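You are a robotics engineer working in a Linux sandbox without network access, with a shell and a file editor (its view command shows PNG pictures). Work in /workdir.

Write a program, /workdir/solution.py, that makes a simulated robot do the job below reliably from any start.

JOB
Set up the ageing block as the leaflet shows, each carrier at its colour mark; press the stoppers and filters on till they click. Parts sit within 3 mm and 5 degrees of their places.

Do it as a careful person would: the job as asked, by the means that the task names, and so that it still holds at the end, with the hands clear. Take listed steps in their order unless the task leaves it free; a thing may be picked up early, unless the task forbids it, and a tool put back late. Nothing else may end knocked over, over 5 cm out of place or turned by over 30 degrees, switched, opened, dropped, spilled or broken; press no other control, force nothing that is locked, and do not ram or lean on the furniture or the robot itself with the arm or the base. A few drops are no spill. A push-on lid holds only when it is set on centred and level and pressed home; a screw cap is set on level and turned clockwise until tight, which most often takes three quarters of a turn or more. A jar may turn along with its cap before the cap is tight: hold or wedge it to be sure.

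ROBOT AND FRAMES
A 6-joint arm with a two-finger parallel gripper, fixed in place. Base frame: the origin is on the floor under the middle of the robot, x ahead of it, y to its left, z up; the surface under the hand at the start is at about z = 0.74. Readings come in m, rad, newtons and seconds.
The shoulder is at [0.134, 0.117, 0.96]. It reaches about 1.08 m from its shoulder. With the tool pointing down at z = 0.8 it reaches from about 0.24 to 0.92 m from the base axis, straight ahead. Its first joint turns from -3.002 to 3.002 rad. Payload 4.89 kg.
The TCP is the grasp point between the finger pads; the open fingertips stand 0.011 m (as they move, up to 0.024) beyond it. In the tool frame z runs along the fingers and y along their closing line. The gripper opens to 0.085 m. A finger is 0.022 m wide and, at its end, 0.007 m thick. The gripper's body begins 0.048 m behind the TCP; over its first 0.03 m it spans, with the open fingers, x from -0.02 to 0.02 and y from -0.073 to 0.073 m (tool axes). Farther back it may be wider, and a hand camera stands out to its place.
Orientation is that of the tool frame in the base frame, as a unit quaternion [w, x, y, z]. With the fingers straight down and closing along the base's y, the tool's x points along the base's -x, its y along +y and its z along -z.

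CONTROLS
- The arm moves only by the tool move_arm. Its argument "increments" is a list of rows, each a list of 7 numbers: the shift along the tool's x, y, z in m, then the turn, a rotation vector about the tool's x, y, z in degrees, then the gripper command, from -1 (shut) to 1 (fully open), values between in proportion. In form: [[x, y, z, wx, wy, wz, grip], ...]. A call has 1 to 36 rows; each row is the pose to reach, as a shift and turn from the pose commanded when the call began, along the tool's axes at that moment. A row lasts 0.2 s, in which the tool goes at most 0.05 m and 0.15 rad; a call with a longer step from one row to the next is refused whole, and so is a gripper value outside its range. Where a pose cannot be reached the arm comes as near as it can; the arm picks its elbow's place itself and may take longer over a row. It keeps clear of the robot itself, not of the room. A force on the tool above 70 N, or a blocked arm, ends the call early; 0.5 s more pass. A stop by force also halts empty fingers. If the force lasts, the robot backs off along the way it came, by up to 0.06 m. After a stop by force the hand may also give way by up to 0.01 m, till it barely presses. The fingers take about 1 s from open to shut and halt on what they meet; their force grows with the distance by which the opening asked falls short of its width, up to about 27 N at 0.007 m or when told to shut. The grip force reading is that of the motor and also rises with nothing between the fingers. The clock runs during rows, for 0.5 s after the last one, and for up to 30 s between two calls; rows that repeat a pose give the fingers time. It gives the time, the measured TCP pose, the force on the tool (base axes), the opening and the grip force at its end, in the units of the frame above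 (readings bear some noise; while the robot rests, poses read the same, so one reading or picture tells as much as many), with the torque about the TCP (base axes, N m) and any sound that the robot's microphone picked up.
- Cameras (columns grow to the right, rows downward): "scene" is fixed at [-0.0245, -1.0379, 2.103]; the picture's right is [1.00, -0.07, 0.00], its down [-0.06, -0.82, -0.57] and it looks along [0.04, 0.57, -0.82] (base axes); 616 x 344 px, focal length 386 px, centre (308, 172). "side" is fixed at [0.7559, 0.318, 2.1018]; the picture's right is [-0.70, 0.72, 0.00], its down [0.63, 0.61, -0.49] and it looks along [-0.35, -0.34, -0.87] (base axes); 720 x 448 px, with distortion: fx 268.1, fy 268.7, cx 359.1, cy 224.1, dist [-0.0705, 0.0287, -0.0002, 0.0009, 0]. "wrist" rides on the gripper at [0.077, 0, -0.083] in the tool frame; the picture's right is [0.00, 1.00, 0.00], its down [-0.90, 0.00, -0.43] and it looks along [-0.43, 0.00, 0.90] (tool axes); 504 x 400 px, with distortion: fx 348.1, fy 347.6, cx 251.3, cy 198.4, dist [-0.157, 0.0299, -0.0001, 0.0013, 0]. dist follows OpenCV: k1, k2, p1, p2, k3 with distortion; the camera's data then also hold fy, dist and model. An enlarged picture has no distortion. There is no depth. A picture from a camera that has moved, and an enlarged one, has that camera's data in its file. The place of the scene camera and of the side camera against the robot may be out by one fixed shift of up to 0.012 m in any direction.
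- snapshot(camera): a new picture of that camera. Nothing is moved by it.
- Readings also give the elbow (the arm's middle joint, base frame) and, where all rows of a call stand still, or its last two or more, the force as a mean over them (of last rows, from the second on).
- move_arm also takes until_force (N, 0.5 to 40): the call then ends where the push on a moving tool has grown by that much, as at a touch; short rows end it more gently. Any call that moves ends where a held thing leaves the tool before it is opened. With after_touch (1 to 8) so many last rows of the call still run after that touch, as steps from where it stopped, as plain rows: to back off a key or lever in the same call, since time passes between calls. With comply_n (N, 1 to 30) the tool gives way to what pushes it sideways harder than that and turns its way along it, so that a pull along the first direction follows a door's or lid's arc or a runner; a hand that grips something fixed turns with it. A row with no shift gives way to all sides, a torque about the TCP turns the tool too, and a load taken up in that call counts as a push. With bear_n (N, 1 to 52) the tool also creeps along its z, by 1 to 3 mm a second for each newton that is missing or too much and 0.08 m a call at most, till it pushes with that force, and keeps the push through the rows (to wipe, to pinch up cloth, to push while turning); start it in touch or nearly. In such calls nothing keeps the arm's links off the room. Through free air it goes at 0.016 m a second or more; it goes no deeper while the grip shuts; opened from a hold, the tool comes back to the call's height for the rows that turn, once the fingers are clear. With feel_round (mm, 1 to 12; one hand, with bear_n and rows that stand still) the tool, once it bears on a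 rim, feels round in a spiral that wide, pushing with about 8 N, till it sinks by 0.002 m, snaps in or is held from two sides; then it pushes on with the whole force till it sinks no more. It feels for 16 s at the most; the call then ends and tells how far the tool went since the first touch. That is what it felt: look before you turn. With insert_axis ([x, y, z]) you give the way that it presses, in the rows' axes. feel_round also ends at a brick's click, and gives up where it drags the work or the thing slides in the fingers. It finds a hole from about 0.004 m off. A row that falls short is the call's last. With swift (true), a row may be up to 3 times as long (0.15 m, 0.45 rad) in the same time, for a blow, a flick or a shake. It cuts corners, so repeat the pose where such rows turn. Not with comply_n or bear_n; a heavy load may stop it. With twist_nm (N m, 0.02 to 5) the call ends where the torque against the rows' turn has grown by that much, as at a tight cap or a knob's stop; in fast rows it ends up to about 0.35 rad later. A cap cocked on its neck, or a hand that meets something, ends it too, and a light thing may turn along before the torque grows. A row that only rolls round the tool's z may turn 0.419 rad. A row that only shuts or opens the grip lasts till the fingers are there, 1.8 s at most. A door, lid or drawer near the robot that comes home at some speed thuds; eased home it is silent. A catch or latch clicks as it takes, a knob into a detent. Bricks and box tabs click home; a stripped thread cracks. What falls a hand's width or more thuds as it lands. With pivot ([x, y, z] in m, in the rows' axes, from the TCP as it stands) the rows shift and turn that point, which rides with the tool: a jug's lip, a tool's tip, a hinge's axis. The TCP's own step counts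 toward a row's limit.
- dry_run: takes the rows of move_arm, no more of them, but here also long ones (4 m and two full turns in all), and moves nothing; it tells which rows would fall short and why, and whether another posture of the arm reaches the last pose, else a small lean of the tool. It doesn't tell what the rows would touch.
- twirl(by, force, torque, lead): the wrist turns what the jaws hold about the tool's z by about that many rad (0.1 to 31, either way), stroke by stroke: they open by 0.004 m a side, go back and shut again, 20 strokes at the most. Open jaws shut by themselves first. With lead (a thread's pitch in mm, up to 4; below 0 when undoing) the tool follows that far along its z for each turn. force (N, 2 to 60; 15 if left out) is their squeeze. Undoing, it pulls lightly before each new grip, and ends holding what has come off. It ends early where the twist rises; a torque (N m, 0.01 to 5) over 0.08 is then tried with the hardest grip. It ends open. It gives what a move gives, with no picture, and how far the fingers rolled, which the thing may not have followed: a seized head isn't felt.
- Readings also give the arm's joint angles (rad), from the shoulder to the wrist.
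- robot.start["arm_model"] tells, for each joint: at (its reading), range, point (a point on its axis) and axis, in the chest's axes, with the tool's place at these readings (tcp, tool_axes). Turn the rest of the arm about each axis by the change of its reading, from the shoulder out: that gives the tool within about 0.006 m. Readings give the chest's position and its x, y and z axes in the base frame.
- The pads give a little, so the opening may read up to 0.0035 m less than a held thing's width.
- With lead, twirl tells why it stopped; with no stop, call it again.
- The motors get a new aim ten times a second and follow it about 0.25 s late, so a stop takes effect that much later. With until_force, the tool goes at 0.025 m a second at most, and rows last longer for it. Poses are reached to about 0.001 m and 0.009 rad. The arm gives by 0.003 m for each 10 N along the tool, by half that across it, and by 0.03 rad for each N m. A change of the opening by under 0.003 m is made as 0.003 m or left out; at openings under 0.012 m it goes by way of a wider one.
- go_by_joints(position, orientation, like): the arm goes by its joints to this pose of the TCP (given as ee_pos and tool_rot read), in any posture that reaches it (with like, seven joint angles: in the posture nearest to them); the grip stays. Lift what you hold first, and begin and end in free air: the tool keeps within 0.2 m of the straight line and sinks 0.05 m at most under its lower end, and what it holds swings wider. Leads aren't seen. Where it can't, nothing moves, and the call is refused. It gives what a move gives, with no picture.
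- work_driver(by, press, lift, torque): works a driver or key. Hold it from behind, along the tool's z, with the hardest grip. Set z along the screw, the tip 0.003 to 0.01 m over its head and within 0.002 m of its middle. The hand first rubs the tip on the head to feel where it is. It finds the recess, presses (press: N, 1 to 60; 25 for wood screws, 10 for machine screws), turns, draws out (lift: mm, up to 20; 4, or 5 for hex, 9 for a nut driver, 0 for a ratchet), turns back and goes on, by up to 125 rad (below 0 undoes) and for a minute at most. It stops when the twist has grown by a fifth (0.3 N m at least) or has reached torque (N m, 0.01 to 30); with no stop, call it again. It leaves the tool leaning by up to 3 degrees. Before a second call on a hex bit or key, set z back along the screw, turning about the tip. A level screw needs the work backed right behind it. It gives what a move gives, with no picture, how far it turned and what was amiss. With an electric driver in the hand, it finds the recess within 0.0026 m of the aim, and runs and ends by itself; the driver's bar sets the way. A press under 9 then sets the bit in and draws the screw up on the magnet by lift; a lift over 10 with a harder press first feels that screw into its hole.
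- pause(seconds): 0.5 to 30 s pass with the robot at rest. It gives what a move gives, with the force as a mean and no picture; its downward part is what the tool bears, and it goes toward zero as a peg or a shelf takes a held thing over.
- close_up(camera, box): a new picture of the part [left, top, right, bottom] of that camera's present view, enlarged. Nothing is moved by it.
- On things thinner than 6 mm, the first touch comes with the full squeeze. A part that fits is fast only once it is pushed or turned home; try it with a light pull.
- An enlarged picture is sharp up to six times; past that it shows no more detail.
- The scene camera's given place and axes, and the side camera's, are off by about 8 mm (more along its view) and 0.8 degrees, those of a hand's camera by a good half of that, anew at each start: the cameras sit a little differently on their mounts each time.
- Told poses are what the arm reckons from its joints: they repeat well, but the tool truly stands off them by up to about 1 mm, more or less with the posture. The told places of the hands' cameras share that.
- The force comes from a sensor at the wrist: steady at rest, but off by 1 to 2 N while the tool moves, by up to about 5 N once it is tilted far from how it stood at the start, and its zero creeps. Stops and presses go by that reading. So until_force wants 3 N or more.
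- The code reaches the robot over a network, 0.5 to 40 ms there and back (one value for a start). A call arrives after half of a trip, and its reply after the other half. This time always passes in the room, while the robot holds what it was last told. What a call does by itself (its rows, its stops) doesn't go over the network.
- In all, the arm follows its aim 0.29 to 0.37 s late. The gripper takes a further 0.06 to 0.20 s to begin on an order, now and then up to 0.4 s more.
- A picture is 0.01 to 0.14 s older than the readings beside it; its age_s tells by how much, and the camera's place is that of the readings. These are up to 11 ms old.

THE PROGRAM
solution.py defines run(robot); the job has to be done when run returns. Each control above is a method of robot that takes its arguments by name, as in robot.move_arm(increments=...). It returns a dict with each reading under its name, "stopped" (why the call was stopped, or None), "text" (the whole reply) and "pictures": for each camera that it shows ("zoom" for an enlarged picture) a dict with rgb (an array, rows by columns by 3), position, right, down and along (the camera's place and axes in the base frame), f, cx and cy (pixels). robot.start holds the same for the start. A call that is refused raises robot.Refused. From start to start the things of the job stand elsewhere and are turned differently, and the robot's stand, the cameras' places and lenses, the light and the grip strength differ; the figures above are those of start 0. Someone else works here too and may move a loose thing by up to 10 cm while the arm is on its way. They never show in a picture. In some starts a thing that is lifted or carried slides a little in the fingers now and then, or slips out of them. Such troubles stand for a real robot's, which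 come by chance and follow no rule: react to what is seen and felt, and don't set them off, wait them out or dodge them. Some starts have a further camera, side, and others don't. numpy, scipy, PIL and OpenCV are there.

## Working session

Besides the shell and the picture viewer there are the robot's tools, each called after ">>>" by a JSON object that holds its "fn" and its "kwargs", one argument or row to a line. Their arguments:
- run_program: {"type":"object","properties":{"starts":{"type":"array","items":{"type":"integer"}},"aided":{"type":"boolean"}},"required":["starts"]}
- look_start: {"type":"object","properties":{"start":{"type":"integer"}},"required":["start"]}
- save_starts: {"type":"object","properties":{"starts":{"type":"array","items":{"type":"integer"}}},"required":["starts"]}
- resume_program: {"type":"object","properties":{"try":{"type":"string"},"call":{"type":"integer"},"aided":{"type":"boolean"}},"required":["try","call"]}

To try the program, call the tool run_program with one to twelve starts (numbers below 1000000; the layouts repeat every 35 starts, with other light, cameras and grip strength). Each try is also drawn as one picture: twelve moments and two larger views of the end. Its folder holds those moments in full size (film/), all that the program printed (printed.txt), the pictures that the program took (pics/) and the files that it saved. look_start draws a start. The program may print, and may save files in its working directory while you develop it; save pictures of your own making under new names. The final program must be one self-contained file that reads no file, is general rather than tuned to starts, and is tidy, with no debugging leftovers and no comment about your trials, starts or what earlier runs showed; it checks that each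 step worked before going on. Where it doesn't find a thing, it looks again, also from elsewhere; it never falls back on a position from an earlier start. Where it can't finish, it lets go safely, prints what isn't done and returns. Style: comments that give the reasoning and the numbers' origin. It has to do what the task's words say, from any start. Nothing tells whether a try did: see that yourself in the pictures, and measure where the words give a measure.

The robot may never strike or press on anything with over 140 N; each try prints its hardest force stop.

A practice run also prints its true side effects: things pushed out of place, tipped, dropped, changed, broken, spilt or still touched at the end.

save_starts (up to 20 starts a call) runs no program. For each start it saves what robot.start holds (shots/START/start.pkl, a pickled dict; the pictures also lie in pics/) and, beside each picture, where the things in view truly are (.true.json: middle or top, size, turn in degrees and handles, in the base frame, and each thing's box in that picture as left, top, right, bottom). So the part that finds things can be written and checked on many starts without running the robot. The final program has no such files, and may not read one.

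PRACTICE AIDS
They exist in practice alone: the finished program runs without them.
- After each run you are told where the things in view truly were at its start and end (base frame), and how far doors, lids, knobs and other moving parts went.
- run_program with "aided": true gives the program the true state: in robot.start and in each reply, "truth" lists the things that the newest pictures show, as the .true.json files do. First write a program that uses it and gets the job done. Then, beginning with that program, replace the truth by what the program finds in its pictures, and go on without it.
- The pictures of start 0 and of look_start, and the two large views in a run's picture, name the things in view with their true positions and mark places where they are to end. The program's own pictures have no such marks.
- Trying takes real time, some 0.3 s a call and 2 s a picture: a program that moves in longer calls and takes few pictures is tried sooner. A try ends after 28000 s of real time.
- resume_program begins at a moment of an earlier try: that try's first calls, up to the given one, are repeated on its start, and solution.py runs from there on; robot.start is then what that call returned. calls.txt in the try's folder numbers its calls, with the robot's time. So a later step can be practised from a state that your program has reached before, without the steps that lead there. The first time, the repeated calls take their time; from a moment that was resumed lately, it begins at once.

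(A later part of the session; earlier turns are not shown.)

>>> {"fn": "run_program", "kwargs": {
  "starts": [26,27,28,29,30,31,32,33,34],
  "aided": true
}}

```text
start 26: the program ran to its end; ended at 132 s after 104 calls; force stops 0; side effects: none; picture: runs/011_start26/film.png
truly, at the start (base frame, m): ageing block middle [0.702, -0.243, 0.768], turned -90.0 degrees; ageing tube middle [0.669, -0.052, 0.803], turned 114.0 degrees; specimen carrier middle [0.757, -0.538, 0.823], turned -89.0 degrees; ageing tube middle [0.543, 0.076, 0.795], turned 35.0 degrees; specimen carrier middle [0.758, -0.608, 0.823], turned -89.0 degrees; ageing tube middle [0.546, -0.135, 0.795], turned 13.0 degrees; specimen carrier middle [0.757, -0.468, 0.823], turned -89.0 degrees; dial thermometer middle [0.7, -0.444, 0.753], turned -17.0 degrees; bored stopper middle [0.531, -0.05, 0.754], turned -169.0 degrees; air filter middle [0.548, -0.469, 0.752], turned -47.0 degrees; bored stopper middle [0.58, -0.267, 0.754], turned 24.0 degrees; air filter middle [0.638, -0.588, 0.76], turned 76.0 degrees; bored stopper middle [0.815, -0.012, 0.754], turned 12.0 degrees; air filter middle [0.693, -0.583, 0.76], turned 151.0 degrees
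truly, at the end (base frame, m): ageing block middle [0.702, -0.243, 0.768], turned -90.0 degrees; ageing tube middle [0.669, -0.052, 0.803], turned 114.0 degrees; specimen carrier middle [0.757, -0.538, 0.823], turned -89.0 degrees; ageing tube middle [0.543, 0.076, 0.795], turned 35.0 degrees; specimen carrier middle [0.758, -0.608, 0.823], turned -89.0 degrees; ageing tube middle [0.546, -0.135, 0.795], turned 13.0 degrees; specimen carrier middle [0.757, -0.468, 0.823], turned -89.0 degrees; dial thermometer middle [0.7, -0.444, 0.753], turned -17.0 degrees; bored stopper middle [0.531, -0.05, 0.754], turned -169.0 degrees; air filter middle [0.548, -0.469, 0.752], turned -47.0 degrees; bored stopper middle [0.58, -0.267, 0.754], turned 24.0 degrees; air filter middle [0.638, -0.588, 0.76], turned 76.0 degrees; bored stopper middle [0.815, -0.012, 0.754], turned 12.0 degrees; air filter middle [0.693, -0.583, 0.76], turned 151.0 degrees; brown kit box right lid wing middle [0.582, 0.277, 0.741], turned to 0.0 degrees (shut 90.0, open 0.0); tube board middle [0.67, 0.012, 0.759], turned -90.0 degrees
truly, parts that move: brown kit box lid flap turns from 90 (shut) to 0 (open) degrees: 0 at the start, 0 to 0 on the way, 0 at the end; brown kit box left lid wing turns from 90 (shut) to 0 (open) degrees: 0 at the start, 0 to 0 on the way, 0 at the end; brown kit box lid turns from 90 (shut) to 0 (open) degrees: 0 at the start, 0 to 0 on the way, 0 at the end; brown kit box right lid wing turns from 90 (shut) to 0 (open) degrees: 0 at the start, 0 to 0 on the way, 0 at the end
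13 7 [ 0.7016 -0.2432  0.7972] [  1.5   2.2  -1.3 -12.6   1.5   5.4] 56

start 27: the program ran to its end; ended at 124 s after 100 calls; force stops 0; side effects: none; picture: runs/011_start27/film.png
truly, at the start (base frame, m): ageing block middle [0.254, 0.828, 0.768], turned -51.0 degrees; ageing tube middle [0.087, 0.924, 0.803], turned 89.0 degrees; specimen carrier middle [0.411, 0.6, 0.823], turned -45.0 degrees; ageing tube middle [0.038, 0.767, 0.795], turned -153.0 degrees; specimen carrier middle [0.461, 0.55, 0.823], turned -45.0 degrees; ageing tube middle [0.081, 0.694, 0.795], turned 106.0 degrees; specimen carrier middle [0.362, 0.649, 0.823], turned -45.0 degrees; dial thermometer middle [0.521, 0.62, 0.749], turned -167.0 degrees; bored stopper middle [-0.037, 0.955, 0.762], turned 49.0 degrees; air filter middle [0.648, 0.529, 0.752], turned -162.0 degrees; bored stopper middle [-0.103, 0.877, 0.754], turned 95.0 degrees; air filter middle [0.246, 0.516, 0.752], turned -22.0 degrees; bored stopper middle [0.145, 0.769, 0.754], turned -87.0 degrees; air filter middle [0.305, 0.603, 0.76], turned 128.0 degrees; carrier board middle [0.401, 0.547, 0.759], turned -45.0 degrees; blue plug middle [0.5, 0.357, 0.746], turned 46.0 degrees
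truly, at the end (base frame, m): ageing block middle [0.254, 0.828, 0.768], turned -51.0 degrees; ageing tube middle [0.087, 0.924, 0.803], turned 89.0 degrees; specimen carrier middle [0.411, 0.6, 0.823], turned -45.0 degrees; ageing tube middle [0.038, 0.767, 0.795], turned -153.0 degrees; specimen carrier middle [0.461, 0.55, 0.823], turned -45.0 degrees; ageing tube middle [0.081, 0.694, 0.795], turned 106.0 degrees; specimen carrier middle [0.362, 0.649, 0.823], turned -45.0 degrees; dial thermometer middle [0.521, 0.62, 0.749], turned -167.0 degrees; bored stopper middle [-0.037, 0.955, 0.762], turned 49.0 degrees; bored stopper middle [-0.103, 0.877, 0.754], turned 95.0 degrees; air filter middle [0.246, 0.516, 0.752], turned -22.0 degrees; bored stopper middle [0.145, 0.769, 0.754], turned -87.0 degrees; air filter middle [0.305, 0.603, 0.76], turned 128.0 degrees; tube board middle [0.005, 0.942, 0.759], turned -45.0 degrees; brown kit box lid flap middle [-0.097, 1.073, 0.741], turned to 0.0 degrees (shut 90.0, open 0.0); brown kit box right lid wing middle [-0.244, 1.067, 0.741], turned to 0.0 degrees (shut 90.0, open 0.0)
truly, parts that move: brown kit box lid flap turns from 90 (shut) to 0 (open) degrees: 0 at the start, 0 to 0 on the way, 0 at the end; brown kit box right lid wing turns from 90 (shut) to 0 (open) degrees: 0 at the start, 0 to 0 on the way, 0 at the end
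13 7 [0.2547 0.8266 0.7968] [ 1.7  5.   7.2 -5.6  3.8 -4. ] 53

start 28: the program ran to its end; ended at 126 s after 102 calls; force stops 0; side effects: none; picture: runs/011_start28/film.png
truly, at the start (base frame, m): ageing block middle [0.857, -0.255, 0.768], turned -81.0 degrees; ageing tube middle [0.644, -0.182, 0.795], turned -7.0 degrees; specimen carrier middle [0.815, -0.517, 0.823], turned -90.0 degrees; ageing tube middle [0.721, -0.176, 0.795], turned 83.0 degrees; specimen carrier middle [0.815, -0.587, 0.823], turned -90.0 degrees; ageing tube middle [0.662, 0.055, 0.795], turned 51.0 degrees; specimen carrier middle [0.815, -0.447, 0.823], turned -90.0 degrees; dial thermometer middle [0.715, -0.441, 0.757], turned -126.0 degrees; bored stopper middle [0.639, -0.088, 0.754], turned -169.0 degrees; air filter middle [0.637, -0.592, 0.752], turned -49.0 degrees; bored stopper middle [0.679, -0.306, 0.754], turned 61.0 degrees; air filter middle [0.636, -0.516, 0.752], turned -104.0 degrees; bored stopper middle [0.907, -0.076, 0.754], turned 29.0 degrees; air filter middle [0.897, -0.636, 0.752], turned 50.0 degrees; brown kit box right lid wing middle [0.682, 0.277, 0.741], turned to 0.0 degrees (shut 90.0, open 0.0); brown kit box right back ear middle [0.672, 0.389, 0.741], turned to 0.0 degrees (shut 90.0, open 0.0)
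truly, at the end (base frame, m): ageing block middle [0.857, -0.255, 0.768], turned -81.0 degrees; ageing tube middle [0.644, -0.182, 0.795], turned -7.0 degrees; specimen carrier middle [0.815, -0.517, 0.823], turned -90.0 degrees; ageing tube middle [0.721, -0.176, 0.795], turned 83.0 degrees; specimen carrier middle [0.815, -0.587, 0.823], turned -90.0 degrees; ageing tube middle [0.662, 0.055, 0.795], turned 51.0 degrees; specimen carrier middle [0.815, -0.447, 0.823], turned -90.0 degrees; dial thermometer middle [0.715, -0.441, 0.757], turned -126.0 degrees; bored stopper middle [0.639, -0.088, 0.754], turned -169.0 degrees; air filter middle [0.637, -0.592, 0.752], turned -49.0 degrees; bored stopper middle [0.679, -0.306, 0.754], turned 61.0 degrees; air filter middle [0.636, -0.516, 0.752], turned -104.0 degrees; bored stopper middle [0.907, -0.076, 0.754], turned 29.0 degrees; air filter middle [0.897, -0.636, 0.752], turned 50.0 degrees; tube board middle [0.77, 0.012, 0.759], turned -90.0 degrees; brown kit box lid flap middle [0.79, 0.177, 0.741], turned to 0.0 degrees (shut 90.0, open 0.0)
truly, parts that move: brown kit box right lid wing turns from 90 (shut) to 0 (open) degrees: 0 at the start, 0 to 0 on the way, 0 at the end; brown kit box right back ear turns from 90 (shut) to 0 (open) degrees: 0 at the start, 0 to 0 on the way, 0 at the end; brown kit box lid turns from 90 (shut) to 0 (open) degrees: 0 at the start, 0 to 0 on the way, 0 at the end; brown kit box lid flap turns from 90 (shut) to 0 (open) degrees: 0 at the start, 0 to 0 on the way, 0 at the end
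13 7 [ 0.8576 -0.2542  0.7957] [ 1.9 -7.1 -0.2 -4.1 -3.  -9.4] 53

start 29: the program ran to its end; ended at 130 s after 104 calls; force stops 0; side effects: none; picture: runs/011_start29/film.png
truly, at the start (base frame, m): ageing block middle [0.791, -0.161, 0.768], turned -96.0 degrees; ageing tube middle [0.844, 0.071, 0.795], turned -84.0 degrees; specimen carrier middle [0.765, -0.417, 0.823], turned -90.0 degrees; ageing tube middle [0.604, -0.111, 0.795], turned 71.0 degrees; specimen carrier middle [0.765, -0.487, 0.823], turned -90.0 degrees; ageing tube middle [0.664, -0.05, 0.795], turned -172.0 degrees; specimen carrier middle [0.765, -0.347, 0.823], turned -90.0 degrees; dial thermometer middle [0.62, -0.585, 0.753], turned -64.0 degrees; bored stopper middle [0.671, -0.113, 0.754], turned 133.0 degrees; air filter middle [0.771, -0.655, 0.752], turned 19.0 degrees; bored stopper middle [0.606, -0.174, 0.754], turned 81.0 degrees; air filter middle [0.907, -0.467, 0.752], turned 60.0 degrees; bored stopper middle [0.682, -0.245, 0.754], turned 12.0 degrees; air filter middle [0.847, -0.394, 0.752], turned -41.0 degrees
truly, at the end (base frame, m): ageing block middle [0.791, -0.161, 0.768], turned -96.0 degrees; ageing tube middle [0.844, 0.071, 0.795], turned -84.0 degrees; specimen carrier middle [0.765, -0.417, 0.823], turned -90.0 degrees; ageing tube middle [0.604, -0.111, 0.795], turned 71.0 degrees; specimen carrier middle [0.765, -0.487, 0.823], turned -90.0 degrees; ageing tube middle [0.664, -0.05, 0.795], turned -172.0 degrees; specimen carrier middle [0.765, -0.347, 0.823], turned -90.0 degrees; dial thermometer middle [0.62, -0.585, 0.753], turned -64.0 degrees; bored stopper middle [0.671, -0.113, 0.754], turned 133.0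 degrees; air filter middle [0.771, -0.655, 0.752], turned 19.0 degrees; bored stopper middle [0.606, -0.174, 0.754], turned 81.0 degrees; air filter middle [0.907, -0.467, 0.752], turned 60.0 degrees; bored stopper middle [0.682, -0.245, 0.754], turned 12.0 degrees; air filter middle [0.847, -0.394, 0.752], turned -41.0 degrees; tube board middle [0.72, 0.112, 0.759], turned -90.0 degrees; blue lab shirt middle [0.968, 0.179, 0.786], its own corners (two of the hem, then the upper outer ends) [[1.067, 0.136, 0.742], [1.035, 0.155, 0.741], [1.065, 0.219, 0.771], [1.064, 0.205, 0.744]], the middle of its top edge [0.91, 0.2, 0.819], 13% lying open
truly, parts that move: brown kit box lid turns from 90 (shut) to 0 (open) degrees: 0 at the start, 0 to 0 on the way, 0 at the end; brown kit box right lid wing turns from 90 (shut) to 0 (open) degrees: 0 at the start, 0 to 0 on the way, 0 at the end; brown kit box lid flap turns from 90 (shut) to 0 (open) degrees: 0 at the start, 0 to 0 on the way, 0 at the end
13 7 [ 0.7914 -0.1609  0.7973] [-0.8 -4.7 -4.8 -3.6  1.4  8.6] 55

start 30: the program ran to its end; ended at 127 s after 102 calls; force stops 0; side effects: none; picture: runs/011_start30/film.png
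truly, at the start (base frame, m): ageing block middle [0.841, -0.15, 0.768], turned -85.0 degrees; ageing tube middle [0.664, 0.146, 0.795], turned -131.0 degrees; specimen carrier middle [0.815, -0.417, 0.823], turned -90.0 degrees; ageing tube middle [0.955, 0.078, 0.756], turned -87.0 degrees; specimen carrier middle [0.815, -0.487, 0.823], turned -90.0 degrees; ageing tube middle [0.741, 0.063, 0.803], turned 28.0 degrees; specimen carrier middle [0.815, -0.347, 0.823], turned -90.0 degrees; dial thermometer middle [0.705, -0.435, 0.755], turned 77.0 degrees; bored stopper middle [0.647, -0.041, 0.754], turned -170.0 degrees; air filter middle [0.657, -0.557, 0.752], turned -44.0 degrees; bored stopper middle [0.721, -0.184, 0.754], turned -110.0 degrees; air filter middle [0.83, -0.639, 0.752], turned -21.0 degrees; bored stopper middle [0.724, -0.277, 0.754], turned 165.0 degrees; air filter middle [0.771, -0.376, 0.76], turned 73.0 degrees
truly, at the end (base frame, m): ageing block middle [0.841, -0.15, 0.768], turned -85.0 degrees; ageing tube middle [0.664, 0.146, 0.795], turned -131.0 degrees; specimen carrier middle [0.815, -0.417, 0.823], turned -90.0 degrees; ageing tube middle [0.955, 0.078, 0.756], turned -87.0 degrees; specimen carrier middle [0.815, -0.487, 0.823], turned -90.0 degrees; ageing tube middle [0.741, 0.063, 0.803], turned 28.0 degrees; specimen carrier middle [0.815, -0.347, 0.823], turned -90.0 degrees; dial thermometer middle [0.705, -0.435, 0.755], turned 77.0 degrees; bored stopper middle [0.647, -0.041, 0.754], turned -170.0 degrees; air filter middle [0.657, -0.557, 0.752], turned -44.0 degrees; bored stopper middle [0.721, -0.184, 0.754], turned -110.0 degrees; air filter middle [0.83, -0.639, 0.752], turned -21.0 degrees; bored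 stopper middle [0.724, -0.277, 0.754], turned 165.0 degrees; air filter middle [0.771, -0.376, 0.76], turned 73.0 degrees; tube board middle [0.795, 0.119, 0.759], turned -90.0 degrees; brown kit box lid flap middle [0.79, 0.277, 0.741], turned to 0.0 degrees (shut 90.0, open 0.0)
truly, parts that move: brown kit box right lid wing turns from 90 (shut) to 0 (open) degrees: 0 at the start, 0 to 0 on the way, 0 at the end; brown kit box lid turns from 90 (shut) to 0 (open) degrees: 0 at the start, 0 to 0 on the way, 0 at the end; brown kit box lid flap turns from 90 (shut) to 0 (open) degrees: 0 at the start, 0 to 0 on the way, 0 at the end
13 7 [ 0.8416 -0.1506  0.7967] [ 0.6  1.2 -4.6  6.2  3.2 -9.9] 52

start 31: the program ran to its end; ended at 133 s after 104 calls; force stops 0; side effects: none; picture: runs/011_start31/film.png
truly, at the start (base frame, m): ageing block middle [0.714, -0.114, 0.768], turned -164.0 degrees; ageing tube middle [0.672, 0.062, 0.803], turned -85.0 degrees; specimen carrier middle [0.745, -0.392, 0.823], turned -93.0 degrees; ageing tube middle [0.825, 0.107, 0.795], turned 147.0 degrees; specimen carrier middle [0.741, -0.461, 0.823], turned -93.0 degrees; ageing tube middle [0.765, 0.042, 0.803], turned -90.0 degrees; specimen carrier middle [0.749, -0.322, 0.823], turned -93.0 degrees; dial thermometer middle [0.945, -0.478, 0.749], turned 18.0 degrees; bored stopper middle [0.599, 0.076, 0.754], turned -32.0 degrees; air filter middle [0.846, -0.379, 0.752], turned -110.0 degrees; bored stopper middle [0.832, 0.028, 0.754], turned -52.0 degrees; air filter middle [0.75, -0.607, 0.752], turned 105.0 degrees; bored stopper middle [0.704, 0.136, 0.762], turned -106.0 degrees; air filter middle [0.63, -0.39, 0.76], turned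 153.0 degrees
truly, at the end (base frame, m): ageing block middle [0.714, -0.114, 0.768], turned -164.0 degrees; ageing tube middle [0.672, 0.062, 0.803], turned -85.0 degrees; specimen carrier middle [0.745, -0.392, 0.823], turned -93.0 degrees; ageing tube middle [0.825, 0.107, 0.795], turned 147.0 degrees; specimen carrier middle [0.741, -0.461, 0.823], turned -93.0 degrees; ageing tube middle [0.765, 0.042, 0.803], turned -90.0 degrees; specimen carrier middle [0.749, -0.322, 0.823], turned -93.0 degrees; dial thermometer middle [0.945, -0.478, 0.749], turned 18.0 degrees; bored stopper middle [0.599, 0.076, 0.754], turned -32.0 degrees; air filter middle [0.846, -0.379, 0.752], turned -110.0 degrees; bored stopper middle [0.832, 0.028, 0.754], turned -52.0 degrees; air filter middle [0.75, -0.607, 0.752], turned 105.0 degrees; bored stopper middle [0.704, 0.136, 0.762], turned -106.0 degrees; air filter middle [0.63, -0.39, 0.76], turned 153.0 degrees; tube board middle [0.72, 0.112, 0.759], turned -90.0 degrees; brown kit box lid flap middle [0.74, 0.277, 0.741], turned to 0.0 degrees (shut 90.0, open 0.0)
truly, parts that move: brown kit box lid flap turns from 90 (shut) to 0 (open) degrees: 0 at the start, 0 to 0 on the way, 0 at the end; brown kit box lid turns from 90 (shut) to 0 (open) degrees: 0 at the start, 0 to 0 on the way, 0 at the end; brown kit box right lid wing turns from 90 (shut) to 0 (open) degrees: 0 at the start, 0 to 0 on the way, 0 at the end
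13 7 [ 0.7141 -0.1149  0.7967] [-0.6 -7.7  0.1  3.1  5.9 -1. ] 57

start 32: the program ran to its end; ended at 120 s after 100 calls; force stops 0; side effects: none; picture: runs/011_start32/film.png
truly, at the start (base frame, m): ageing block middle [0.791, 0.019, 0.768], turned -175.0 degrees; ageing tube middle [0.793, 0.21, 0.795], turned -74.0 degrees; specimen carrier middle [0.815, -0.167, 0.823], turned -90.0 degrees; ageing tube middle [0.663, 0.348, 0.795], turned 142.0 degrees; specimen carrier middle [0.815, -0.237, 0.823], turned -90.0 degrees; ageing tube middle [0.699, 0.234, 0.795], turned 143.0 degrees; specimen carrier middle [0.815, -0.097, 0.823], turned -90.0 degrees; dial thermometer middle [0.956, -0.226, 0.749], turned -5.0 degrees; bored stopper middle [0.705, 0.177, 0.754], turned -86.0 degrees; air filter middle [0.865, -0.25, 0.752], turned 177.0 degrees; bored stopper middle [0.851, 0.178, 0.754], turned 79.0 degrees; air filter middle [1.018, -0.202, 0.752], turned 101.0 degrees; bored stopper middle [0.642, 0.167, 0.754], turned 38.0 degrees; air filter middle [0.642, -0.156, 0.752], turned -144.0 degrees; carrier board middle [0.77, -0.197, 0.759], turned -90.0 degrees; blue plug middle [0.706, -0.401, 0.746], turned 1.0 degrees
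truly, at the end (base frame, m): ageing block middle [0.791, 0.019, 0.768], turned -175.0 degrees; ageing tube middle [0.793, 0.21, 0.795], turned -74.0 degrees; specimen carrier middle [0.815, -0.167, 0.823], turned -90.0 degrees; ageing tube middle [0.663, 0.348, 0.795], turned 142.0 degrees; specimen carrier middle [0.815, -0.237, 0.823], turned -90.0 degrees; ageing tube middle [0.699, 0.234, 0.795], turned 143.0 degrees; specimen carrier middle [0.815, -0.097, 0.823], turned -90.0 degrees; dial thermometer middle [0.956, -0.226, 0.749], turned -5.0 degrees; bored stopper middle [0.705, 0.177, 0.754], turned -86.0 degrees; air filter middle [0.865, -0.25, 0.752], turned 177.0 degrees; bored stopper middle [0.851, 0.178, 0.754], turned 79.0 degrees; air filter middle [1.018, -0.202, 0.752], turned 101.0 degrees; bored stopper middle [0.642, 0.167, 0.754], turned 38.0 degrees; air filter middle [0.642, -0.156, 0.752], turned -144.0 degrees; tube board middle [0.77, 0.362, 0.759], turned -90.0 degrees; brown kit box lid flap middle [0.79, 0.527, 0.741], turned to 0.0 degrees (shut 90.0, open 0.0)
truly, parts that move: brown kit box right lid wing turns from 90 (shut) to 0 (open) degrees: 0 at the start, 0 to 0 on the way, 0 at the end; brown kit box lid flap turns from 90 (shut) to 0 (open) degrees: 0 at the start, 0 to 0 on the way, 0 at the end
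13 7 [0.7908 0.0181 0.7973] [  4.1  -3.1   0.5 -10.1 -10.5   2.3] 52

start 33: the program ran to its end; ended at 131 s after 104 calls; force stops 0; side effects: none; picture: runs/011_start33/film.png
truly, at the start (base frame, m): ageing block middle [0.321, 0.756, 0.768], turned -42.0 degrees; ageing tube middle [0.005, 0.76, 0.795], turned -64.0 degrees; specimen carrier middle [0.517, 0.542, 0.823], turned -50.0 degrees; ageing tube middle [0.192, 0.692, 0.795], turned -95.0 degrees; specimen carrier middle [0.562, 0.489, 0.823], turned -50.0 degrees; ageing tube middle [0.063, 0.837, 0.803], turned 136.0 degrees; specimen carrier middle [0.472, 0.596, 0.823], turned -50.0 degrees; dial thermometer middle [0.404, 0.369, 0.749], turned -157.0 degrees; bored stopper middle [-0.068, 0.835, 0.754], turned -152.0 degrees; air filter middle [0.692, 0.484, 0.752], turned 107.0 degrees; bored stopper middle [0.282, 0.547, 0.754], turned 81.0 degrees; air filter middle [0.434, 0.519, 0.76], turned -73.0 degrees; bored stopper middle [0.313, 0.611, 0.754], turned -106.0 degrees; air filter middle [0.39, 0.494, 0.76], turned 68.0 degrees; blue plug middle [0.571, 0.286, 0.746], turned 46.0 degrees; blue plug middle [0.596, 0.312, 0.746], turned 46.0 degrees
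truly, at the end (base frame, m): ageing block middle [0.321, 0.756, 0.768], turned -42.0 degrees; ageing tube middle [0.005, 0.76, 0.795], turned -64.0 degrees; specimen carrier middle [0.517, 0.542, 0.823], turned -50.0 degrees; ageing tube middle [0.192, 0.692, 0.795], turned -95.0 degrees; specimen carrier middle [0.562, 0.489, 0.823], turned -50.0 degrees; ageing tube middle [0.063, 0.837, 0.803], turned 136.0 degrees; specimen carrier middle [0.472, 0.596, 0.823], turned -50.0 degrees; dial thermometer middle [0.404, 0.369, 0.749], turned -157.0 degrees; bored stopper middle [-0.068, 0.835, 0.754], turned -152.0 degrees; air filter middle [0.692, 0.484, 0.752], turned 107.0 degrees; bored stopper middle [0.282, 0.547, 0.754], turned 81.0 degrees; air filter middle [0.434, 0.519, 0.76], turned -73.0 degrees; bored stopper middle [0.313, 0.611, 0.754], turned -106.0 degrees; air filter middle [0.39, 0.494, 0.76], turned 68.0 degrees; tube board middle [0.076, 0.871, 0.759], turned -45.0 degrees; brown kit box right lid wing middle [-0.173, 0.997, 0.741], turned to 0.0 degrees (shut 90.0, open 0.0)
truly, parts that move: brown kit box lid flap turns from 90 (shut) to 0 (open) degrees: 0 at the start, 0 to 0 on the way, 0 at the end; brown kit box right lid wing turns from 90 (shut) to 0 (open) degrees: 0 at the start, 0 to 0 on the way, 0 at the end
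13 7 [0.3203 0.7564 0.7967] [ 1.3 -3.   1.8  6.4 -6.   3.1] 56

start 34: the program ran to its end; ended at 123 s after 100 calls; force stops 0; side effects: none; picture: runs/011_start34/film.png
truly, at the start (base frame, m): ageing block middle [0.805, -0.147, 0.768], turned -99.0 degrees; ageing tube middle [0.593, 0.005, 0.795], turned 140.0 degrees; specimen carrier middle [0.749, -0.421, 0.823], turned -89.0 degrees; ageing tube middle [0.688, 0.127, 0.803], turned 129.0 degrees; specimen carrier middle [0.75, -0.491, 0.823], turned -89.0 degrees; ageing tube middle [0.641, -0.234, 0.795], turned -165.0 degrees; specimen carrier middle [0.748, -0.351, 0.823], turned -89.0 degrees; dial thermometer middle [0.634, -0.588, 0.752], turned -137.0 degrees; bored stopper middle [0.682, 0.048, 0.762], turned 7.0 degrees; air filter middle [0.577, -0.426, 0.751], turned 24.0 degrees; bored stopper middle [0.852, 0.072, 0.754], turned 46.0 degrees; air filter middle [0.833, -0.565, 0.752], turned -95.0 degrees; bored stopper middle [0.642, -0.155, 0.754], turned 11.0 degrees; air filter middle [0.843, -0.412, 0.752], turned -156.0 degrees; tube board middle [0.72, 0.112, 0.759], turned -90.0 degrees; brown kit box lid flap middle [0.74, 0.277, 0.741], turned to 0.0 degrees (shut 90.0, open 0.0)
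truly, at the end (base frame, m): ageing block middle [0.805, -0.147, 0.768], turned -99.0 degrees; ageing tube middle [0.593, 0.005, 0.795], turned 140.0 degrees; specimen carrier middle [0.749, -0.421, 0.823], turned -89.0 degrees; ageing tube middle [0.688, 0.127, 0.803], turned 129.0 degrees; specimen carrier middle [0.75, -0.491, 0.823], turned -89.0 degrees; ageing tube middle [0.641, -0.234, 0.795], turned -165.0 degrees; specimen carrier middle [0.748, -0.351, 0.823], turned -89.0 degrees; dial thermometer middle [0.634, -0.588, 0.752], turned -137.0 degrees; bored stopper middle [0.682, 0.048, 0.762], turned 7.0 degrees; air filter middle [0.577, -0.426, 0.751], turned 24.0 degrees; bored stopper middle [0.852, 0.072, 0.754], turned 46.0 degrees; air filter middle [0.833, -0.565, 0.752], turned -95.0 degrees; bored stopper middle [0.642, -0.155, 0.754], turned 11.0 degrees; air filter middle [0.843, -0.412, 0.752], turned -156.0 degrees; tube board middle [0.72, 0.112, 0.759], turned -90.0 degrees; brown kit box lid flap middle [0.74, 0.277, 0.741], turned to 0.0 degrees (shut 90.0, open 0.0)
truly, parts that move: brown kit box lid flap turns from 90 (shut) to 0 (open) degrees: 0 at the start, 0 to 0 on the way, 0 at the end; brown kit box lid turns from 90 (shut) to 0 (open) degrees: 0 at the start, 0 to 0 on the way, 0 at the end; brown kit box right lid wing turns from 90 (shut) to 0 (open) degrees: 0 at the start, 0 to 0 on the way, 0 at the end
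13 7 [ 0.8066 -0.1489  0.7973] [-1.9  1.7 -8.9 -3.  -1.1 -6.5] 52
```

```bash
cd /workdir && ls && wc -l src/*.py dev.py drv/*.py && cat build.sh
```

```text
__pycache__
build.sh
dev.py
drv
kin.py
kin0.py
lib0.py
lst.py
lst2.py
mont.py
pics
runs
shots
solution.py
src
start0
t.py
   85 src/a_head.py
   62 src/b_arm.py
  207 src/c_picture.py
  122 src/d_shapes.py
  115 src/e_world.py
  194 src/f_motion.py
  152 src/g_survey.py
   25 dev.py
   34 drv/collect.py
  996 total
#!/bin/sh
# build.sh [extra file]: solution.py = src/*.py (+ a practice driver)
cat src/*.py $1 > solution.py && python3 -m py_compile solution.py
```

```bash
cd /workdir && cat src/a_head.py src/b_arm.py src/c_picture.py
```

```text
"""Sets up the air ageing block as its leaflet shows."""
import cv2
import numpy as np
from scipy import ndimage
from scipy.optimize import least_squares
from scipy.spatial.transform import Rotation

UP = np.array([0.0, 0.0, 1.0])
BENCH = 0.74


# ---------------------------------------------------------------- geometry

def norm(v):
    return np.sqrt((v * v).sum(-1))


def unit(v):
    return v / np.maximum(norm(v), 1e-12)[..., None]


def turn(rotvec):
    return Rotation.from_rotvec(rotvec).as_matrix()


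def rotvec(matrix):
    return Rotation.from_matrix(matrix).as_rotvec()


def level(yaw):
    """The level direction at this yaw."""
    return np.stack([np.cos(yaw), np.sin(yaw), np.zeros_like(yaw)], -1)


def frame(axis, side):
    """Axes with z along axis and y as near to side as can be."""
    y = unit(side - (side * axis).sum(-1, keepdims=True) * axis)
    axis = np.broadcast_to(axis, y.shape)
    return np.stack([np.cross(y, axis), y, axis], -1)


def angle(a, b):
    return np.degrees(np.arccos(np.clip((a * b).sum(-1), -1, 1)))


def grid(*ranges):
    return np.stack(np.meshgrid(*ranges, indexing="ij"), -1).reshape(-1, len(ranges))


def span(low, high, step):
    return np.linspace(low, high, int(np.ceil((high - low) / step - 1e-9)) + 1)


def box_points(low, high, step):
    """Points on the surface of a box."""
    points = grid(*[span(a, b, step) for a, b in zip(low, high)])
    return points[(np.isclose(points, low) | np.isclose(points, high)).any(1)]


class Pose:
    """A place and axes (columns)."""

    def __init__(self, at, axes):
        self.at, self.axes = np.asarray(at, float), np.asarray(axes, float)

    @property
    def axis(self):
        return self.axes[:, 2]

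    def __call__(self, points):
        return np.asarray(points) @ self.axes.T + self.at

    def __mul__(self, other):
        return Pose(self(other.at), self.axes @ other.axes)

    def inverse(self):
        return Pose(-self.at @ self.axes, self.axes.T)

    def shifted(self, by):
        return Pose(self.at + by, self.axes)

    def nudged(self, step):
        """Shifted by step[:3] and turned by step[3:], both in the outer axes."""
        return Pose(self.at + step[:3], turn(step[3:6]) @ self.axes)


# ---------------------------------------------------------------- the arm's shape

# Link lengths and joint ranges, worked out from robot.start["arm_model"].
SHOULDER = np.array([0.06, 0.0, 0.96])
UPPER, FORE, SIDE, WRIST, HAND = 0.425, 0.392, 0.134, 0.100, 0.242
# The ranges are narrowed to stay off the ends, the stretched elbow and the wrist's dead points.
JOINT_LOW = np.array([-2.6, -1.2, 0.16, -1.05, 0.45, -3.03])
JOINT_HIGH = np.array([2.6, 1.85, 2.55, 4.3, 2.69, 3.03])


def forward(q):
    """Joint angles (..., 6) -> TCP, tool axes and the chain elbow, wrist 1, wrist 2, wrist 3."""
    q = np.asarray(q, float)
    sin, cos = (lambda a: np.sin(a)[..., None]), (lambda a: np.cos(a)[..., None])
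    out, side = level(q[..., 0]), level(q[..., 0] + np.pi / 2)
    fore, pitch = q[..., 1] + q[..., 2], q[..., 1] + q[..., 2] - q[..., 3]
    link = cos(pitch) * out - sin(pitch) * UP
    z = sin(q[..., 4]) * np.cross(side, link) + cos(q[..., 4]) * side
    x = -cos(q[..., 5]) * link - sin(q[..., 5]) * np.cross(z, link)
    elbow = SHOULDER + UPPER * (sin(q[..., 1]) * out + cos(q[..., 1]) * UP)
    first = elbow + FORE * (sin(fore) * out + cos(fore) * UP)
    second = first + SIDE * side
    third = second + WRIST * link
    return third + HAND * z, np.stack([x, np.cross(z, x), z], -1), (elbow, first, second, third)


def inverse(at, axes):
    """Joint angles (elbow up) for TCP poses, and whether they lie within range."""
    x, z = axes[..., 0], axes[..., 2]
    wrist = at - HAND * z - SHOULDER
    q0 = np.arctan2(wrist[..., 1], wrist[..., 0]) - np.arcsin(SIDE / np.maximum(norm(wrist[..., :2]), SIDE))
    out, side = level(q0), level(q0 + np.pi / 2)
    pitch = np.arctan2(-(z * out).sum(-1), -z[..., 2])
    link = np.cos(pitch)[..., None] * out - np.sin(pitch)[..., None] * UP
    rest = wrist - WRIST * link
    far, high = (rest * out).sum(-1), rest[..., 2]
    bend = np.clip((far ** 2 + high ** 2 - UPPER ** 2 - FORE ** 2) / (2 * UPPER * FORE), -1, 1)
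    q2 = np.arccos(bend)
    q1 = np.arctan2(far, high) - np.arctan2(FORE * np.sin(q2), UPPER + FORE * bend)
    q4 = np.arccos(np.clip((z * side).sum(-1), -1, 1))
    q5 = np.arctan2(-(x * np.cross(z, link)).sum(-1), -(x * link).sum(-1))
    q = np.stack([q0, q1, q2, q1 + q2 - pitch, q4, q5], -1)
    return q, ((q > JOINT_LOW) & (q < JOINT_HIGH)).all(-1)


def tip_depth(opening):
    """How far the fingertips stand beyond the TCP: 0.024 shut, 0.011 open, on the links' arc."""
    return np.sqrt(0.057 ** 2 - (opening / 2 - 0.0058) ** 2) - 0.0327


def finger_boxes(opening):
    """Pads, outer links and knuckles of both fingers as (low, high) corners in the tool frame."""
    half, tip = opening / 2, tip_depth(opening)
    wide = 0.064 + 0.11 * opening
    one = [((-0.011, half, tip - 0.020), (0.011, half + 0.008, tip)),
           ((-0.011, half, tip - 0.038), (0.011, half + 0.012, tip - 0.020)),
           ((-0.018, half + 0.002, tip - 0.056), (0.018, half + 0.028, tip - 0.038)),
           ((-0.020, 0.0, -0.100), (0.020, wide, -0.048))]
    other = [((lo[0], -hi[1], lo[2]), (hi[0], -lo[1], hi[2])) for lo, hi in one]
    return np.array(one + other)


# ---------------------------------------------------------------- pictures

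class Picture:
    """A wrist picture without distortion, with its camera's pose and the fingers masked."""

    def __init__(self, data, tool, opening, eye):
        self.rgb = np.ascontiguousarray(data["rgb"])
        self.height, self.width = self.rgb.shape[:2]
        self.f = data["f"]
        # The given centre counts from the picture's corner; indices count from a pixel's middle.
        self.centre = np.array([data["cx"], data["cy"]]) - 0.5
        if "dist" in data:
            lens = np.array([[self.f, 0, self.centre[0]], [0, data["fy"], self.centre[1]], [0, 0, 1]])
            plain = np.array([[self.f, 0, self.centre[0]], [0, self.f, self.centre[1]], [0, 0, 1]])
            maps = cv2.initUndistortRectifyMap(lens, np.asarray(data["dist"], float), None, plain,
                                               (self.width, self.height), cv2.CV_32FC1)
            self.rgb = cv2.remap(self.rgb, *maps, cv2.INTER_CUBIC, borderMode=cv2.BORDER_REPLICATE)
        axes = np.column_stack([data["right"], data["down"], data["along"]])
        self.told = Pose(data["position"], Rotation.from_matrix(axes).as_matrix())
        self.tool, self.opening = tool, opening
        self.fields = {}
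        self.mount(eye)
        self.mask_fingers()

    def mount(self, eye):
        """Corrects the told camera pose by eye, a shift and a turn in the camera's axes."""
        self.camera = self.told * Pose(eye[:3], turn(eye[3:]))

    def mask_fingers(self, margin=0.001):
        mask = np.zeros((self.height, self.width), np.uint8)
        for low, high in finger_boxes(self.opening):
            corners = self.tool(grid(*zip(low - margin, high + margin)))
            pixels = np.clip(self.project(corners), -9999, 9999).astype(np.int32)
            cv2.fillConvexPoly(mask, cv2.convexHull(pixels), 1)
        mask[:2] = mask[-2:] = mask[:, :2] = mask[:, -2:] = 1
        self.open = mask == 0

    def project(self, points):
        local = (points - self.camera.at) @ self.camera.axes
        return local[..., :2] / np.maximum(local[..., 2:], 1e-3) * self.f + self.centre

    def ray(self, pixels):
        plane = (np.asarray(pixels, float) - self.centre) / self.f
        return unit(plane @ self.camera.axes[:, :2].T + self.camera.axes[:, 2])

    def on_level(self, pixels, z):
        """Where the pixels' rays meet the level plane at height z."""
        rays = self.ray(pixels)
        return self.camera.at + rays * ((z - self.camera.at[2]) / np.minimum(rays[..., 2], -1e-3))[..., None]

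    def scale(self, point):
        """Pixels per metre at the point."""
        return self.f / max((point - self.camera.at) @ self.camera.axes[:, 2], 0.02)

    def index(self, pixels):
        """Rows and columns; what falls outside lands on the masked border."""
        return (np.clip(pixels[..., 1] + 0.5, 0, self.height - 1).astype(np.intp),
                np.clip(pixels[..., 0] + 0.5, 0, self.width - 1).astype(np.intp))

    def shows(self, points):
        return self.open[self.index(self.project(points))]

    def smooth(self, blur=1.0):
        if ("smooth", blur) not in self.fields:
            self.fields["smooth", blur] = cv2.GaussianBlur(self.rgb.astype(np.float32), (0, 0), blur)
        return self.fields["smooth", blur]

    def colours(self, points):
        """The colours at those of the points that the picture shows."""
        index = self.index(self.project(points))
        return self.smooth()[index][self.open[index]]

    def edges(self, spread=0):
        """Edge directions as complex numbers: twice the gradient's angle, length up to 1.

        The length saturates so that faint glass counts like a black hole. A spread (pixels)
        widens the edges for a coarse search."""
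        if ("edges", spread) not in self.fields:
            if spread:
                sharp = self.edges()
                soft = cv2.GaussianBlur(np.dstack([sharp.real, sharp.imag]), (0, 0), spread)
                field = (soft[..., 0] + 1j * soft[..., 1]) * np.hypot(1, spread / 1.5)
                field /= np.maximum(1, np.abs(field))
            else:
                image = contrast(self.smooth())
                slope = (cv2.Sobel(image, -1, 1, 0) + 1j * cv2.Sobel(image, -1, 0, 1)) / 8
                field = (slope * slope).sum(-1)
                power = np.abs(field)
                field /= power + np.maximum(self.grain(power) ** 2, 0.35 * cv2.dilate(power, np.ones((3, 3))))
                field /= 0.75
            self.fields["edges", spread] = (field * self.open).astype(np.complex64)
        return self.fields["edges", spread]

    def grain(self, power=None):
        """The slope (grey levels a pixel) below which an edge can't be told from the grain."""
        if "grain" not in self.fields:
            if power is None:
                self.edges()
            else:
                self.fields["grain"] = float(np.clip(4.5 * np.sqrt(np.percentile(power[self.open], 30)), 1.2, 5))
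        return self.fields["grain"]


def contrast(rgb):
    """Brightness and two colour differences; colour is weighted up, since shadows have none."""
    mix = np.array([[0.33, 0.9, -0.4], [0.34, -0.9, -0.4], [0.33, 0.0, 0.8]], np.float32)
    return rgb @ mix


def sample(image, pixels):
    """Bilinear samples at an (n, m, 2) array of pixels."""
    pixels = pixels.astype(np.float32)
    return cv2.remap(image, pixels[..., 0], pixels[..., 1], cv2.INTER_LINEAR, borderMode=cv2.BORDER_REPLICATE)


def trace(picture, points, tangents):
    """Outline points in a picture, with their unit normals there."""
    pixels = picture.project(points)
    along = unit(picture.project(points + 1e-4 * tangents) - pixels)
    return pixels, np.stack([-along[..., 1], along[..., 0]], -1)


def nearest_edges(picture, pixels, normals, reach):
    """For each outline point the offset (pixels) of the likeliest edge across it, and a weight."""
    steps = np.arange(-np.ceil(reach) - 2, np.ceil(reach) + 2.1, 0.5)
    line = pixels[:, None] + steps[None, :, None] * normals[:, None]
    along = np.stack([normals[:, 1], -normals[:, 0]], -1)[:, None]
    rows = [contrast(sample(picture.smooth(0.8), line + k * along)) for k in (-1.5, 0, 1.5)]
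    mean = sum(rows) / 3
    slope = norm(mean[:, 2:] - mean[:, :-2])
    askew = norm(rows[2] - rows[0])[:, 1:-1] / 3
    middle, before, after = slope[:, 1:-1], slope[:, :-2], slope[:, 2:]
    peak = (middle >= before) & (middle > after) & (askew[:, 1:-1] < 0.6 * middle)
    peak &= picture.open[picture.index(line[:, 2:-2])]
    strength = peak * middle ** 2 / (middle ** 2 + (1.5 * picture.grain()) ** 2)
    best = (strength * middle ** 0.25 * np.exp(-(steps[2:-2] / reach) ** 2)).argmax(1)
    pick = np.arange(len(pixels)), best
    bow = np.minimum(before[pick] - 2 * middle[pick] + after[pick], -1e-6)
    return steps[2:-2][best] + np.clip(0.25 * (before[pick] - after[pick]) / bow, -0.25, 0.25), strength[pick]


def fit_outline(outline, leeway, pictures, reaches, noise=0.0004):
    """Fits parameters so that an outline falls on the pictures' edges (Gauss-Newton).

    outline(x, picture) gives points, tangents and which are in sight; x starts at 0 and is held
    there with the deviations in leeway. reaches (m) say how far edges are sought in each round.
    Returns x, its deviations and the share of the outline that lies on edges in each picture."""
    leeway = np.asarray(leeway, float)
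    x, free = np.zeros(len(leeway)), np.flatnonzero(leeway)
    deviation, shares = leeway.copy(), np.zeros(len(pictures))
    for reach in reaches:
        slopes, offsets, weights, widths = [], [], [], []
        for k, picture in enumerate(pictures):
            points, tangents, seen = outline(x, picture)
            seen = seen & picture.shows(points)
            shares[k] = 0
            if seen.sum() < 8:
                continue
            pixels, normals = trace(picture, points[seen], tangents[seen])
            scale = picture.scale(points[seen].mean(0))
            width = max(reach * scale, 1.5)
            offset, weight = nearest_edges(picture, pixels, normals, width)
            shares[k] = np.mean(weight * (np.abs(offset) < max(0.0006 * scale, 1.2)))
            slope = np.empty((len(pixels), len(free)))
            for column, j in enumerate(free):
                moved = outline(x + 1e-5 * (np.arange(len(x)) == j), picture)[0]
                slope[:, column] = ((picture.project(moved[seen]) - pixels) * normals).sum(1) / 1e-5
            spread = np.hypot(noise * scale, 0.7)
            slopes.append(slope / spread), offsets.append(offset / spread)
            weights.append(weight), widths.append(np.full(len(offset), 0.35 * width / spread))
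        if not slopes:
            break
        slope, offset, weight, width = map(np.concatenate, (slopes, offsets, weights, widths))
        step, prior = np.zeros(len(free)), leeway[free] ** -2.0
        for loosen in (3, 2, 1, 1, 1):
            robust = weight / (1 + ((offset - slope @ step) / (loosen * width)) ** 2) ** 2
            normal = slope.T @ (slope * robust[:, None]) + np.diag(prior)
            step = np.linalg.solve(normal, slope.T @ (robust * offset) - prior * x[free])
        x[free] += step
        deviation[free] = np.sqrt(np.diag(np.linalg.inv(normal)))
    return x, deviation, shares


def circle(centre, radius, count):
    """Points and tangents of a level circle."""
    turns = (np.arange(count) + 0.5) * 2 * np.pi / count
    return np.asarray(centre) + radius * level(turns), level(turns + np.pi / 2)


def polyline(corners, step):
    """Points and tangents along straight stretches, short of their corners."""
    points, tangents = [], []
    for a, b in zip(np.array(corners[:-1], float), np.array(corners[1:], float)):
        count = max(int(round(norm(b - a) / step)), 1)
        points.append(a + (b - a) * ((np.arange(count) + 0.5) / count)[:, None])
        tangents.append(np.tile(unit(b - a), (count, 1)))
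    return np.vstack(points), np.vstack(tangents)


def rectangle(x0, x1, y0, y1, z, step):
    return polyline([(x0, y0, z), (x1, y0, z), (x1, y1, z), (x0, y1, z), (x0, y0, z)], step)


def joined(curves):
    return tuple(np.concatenate(column) for column in zip(*curves))
```

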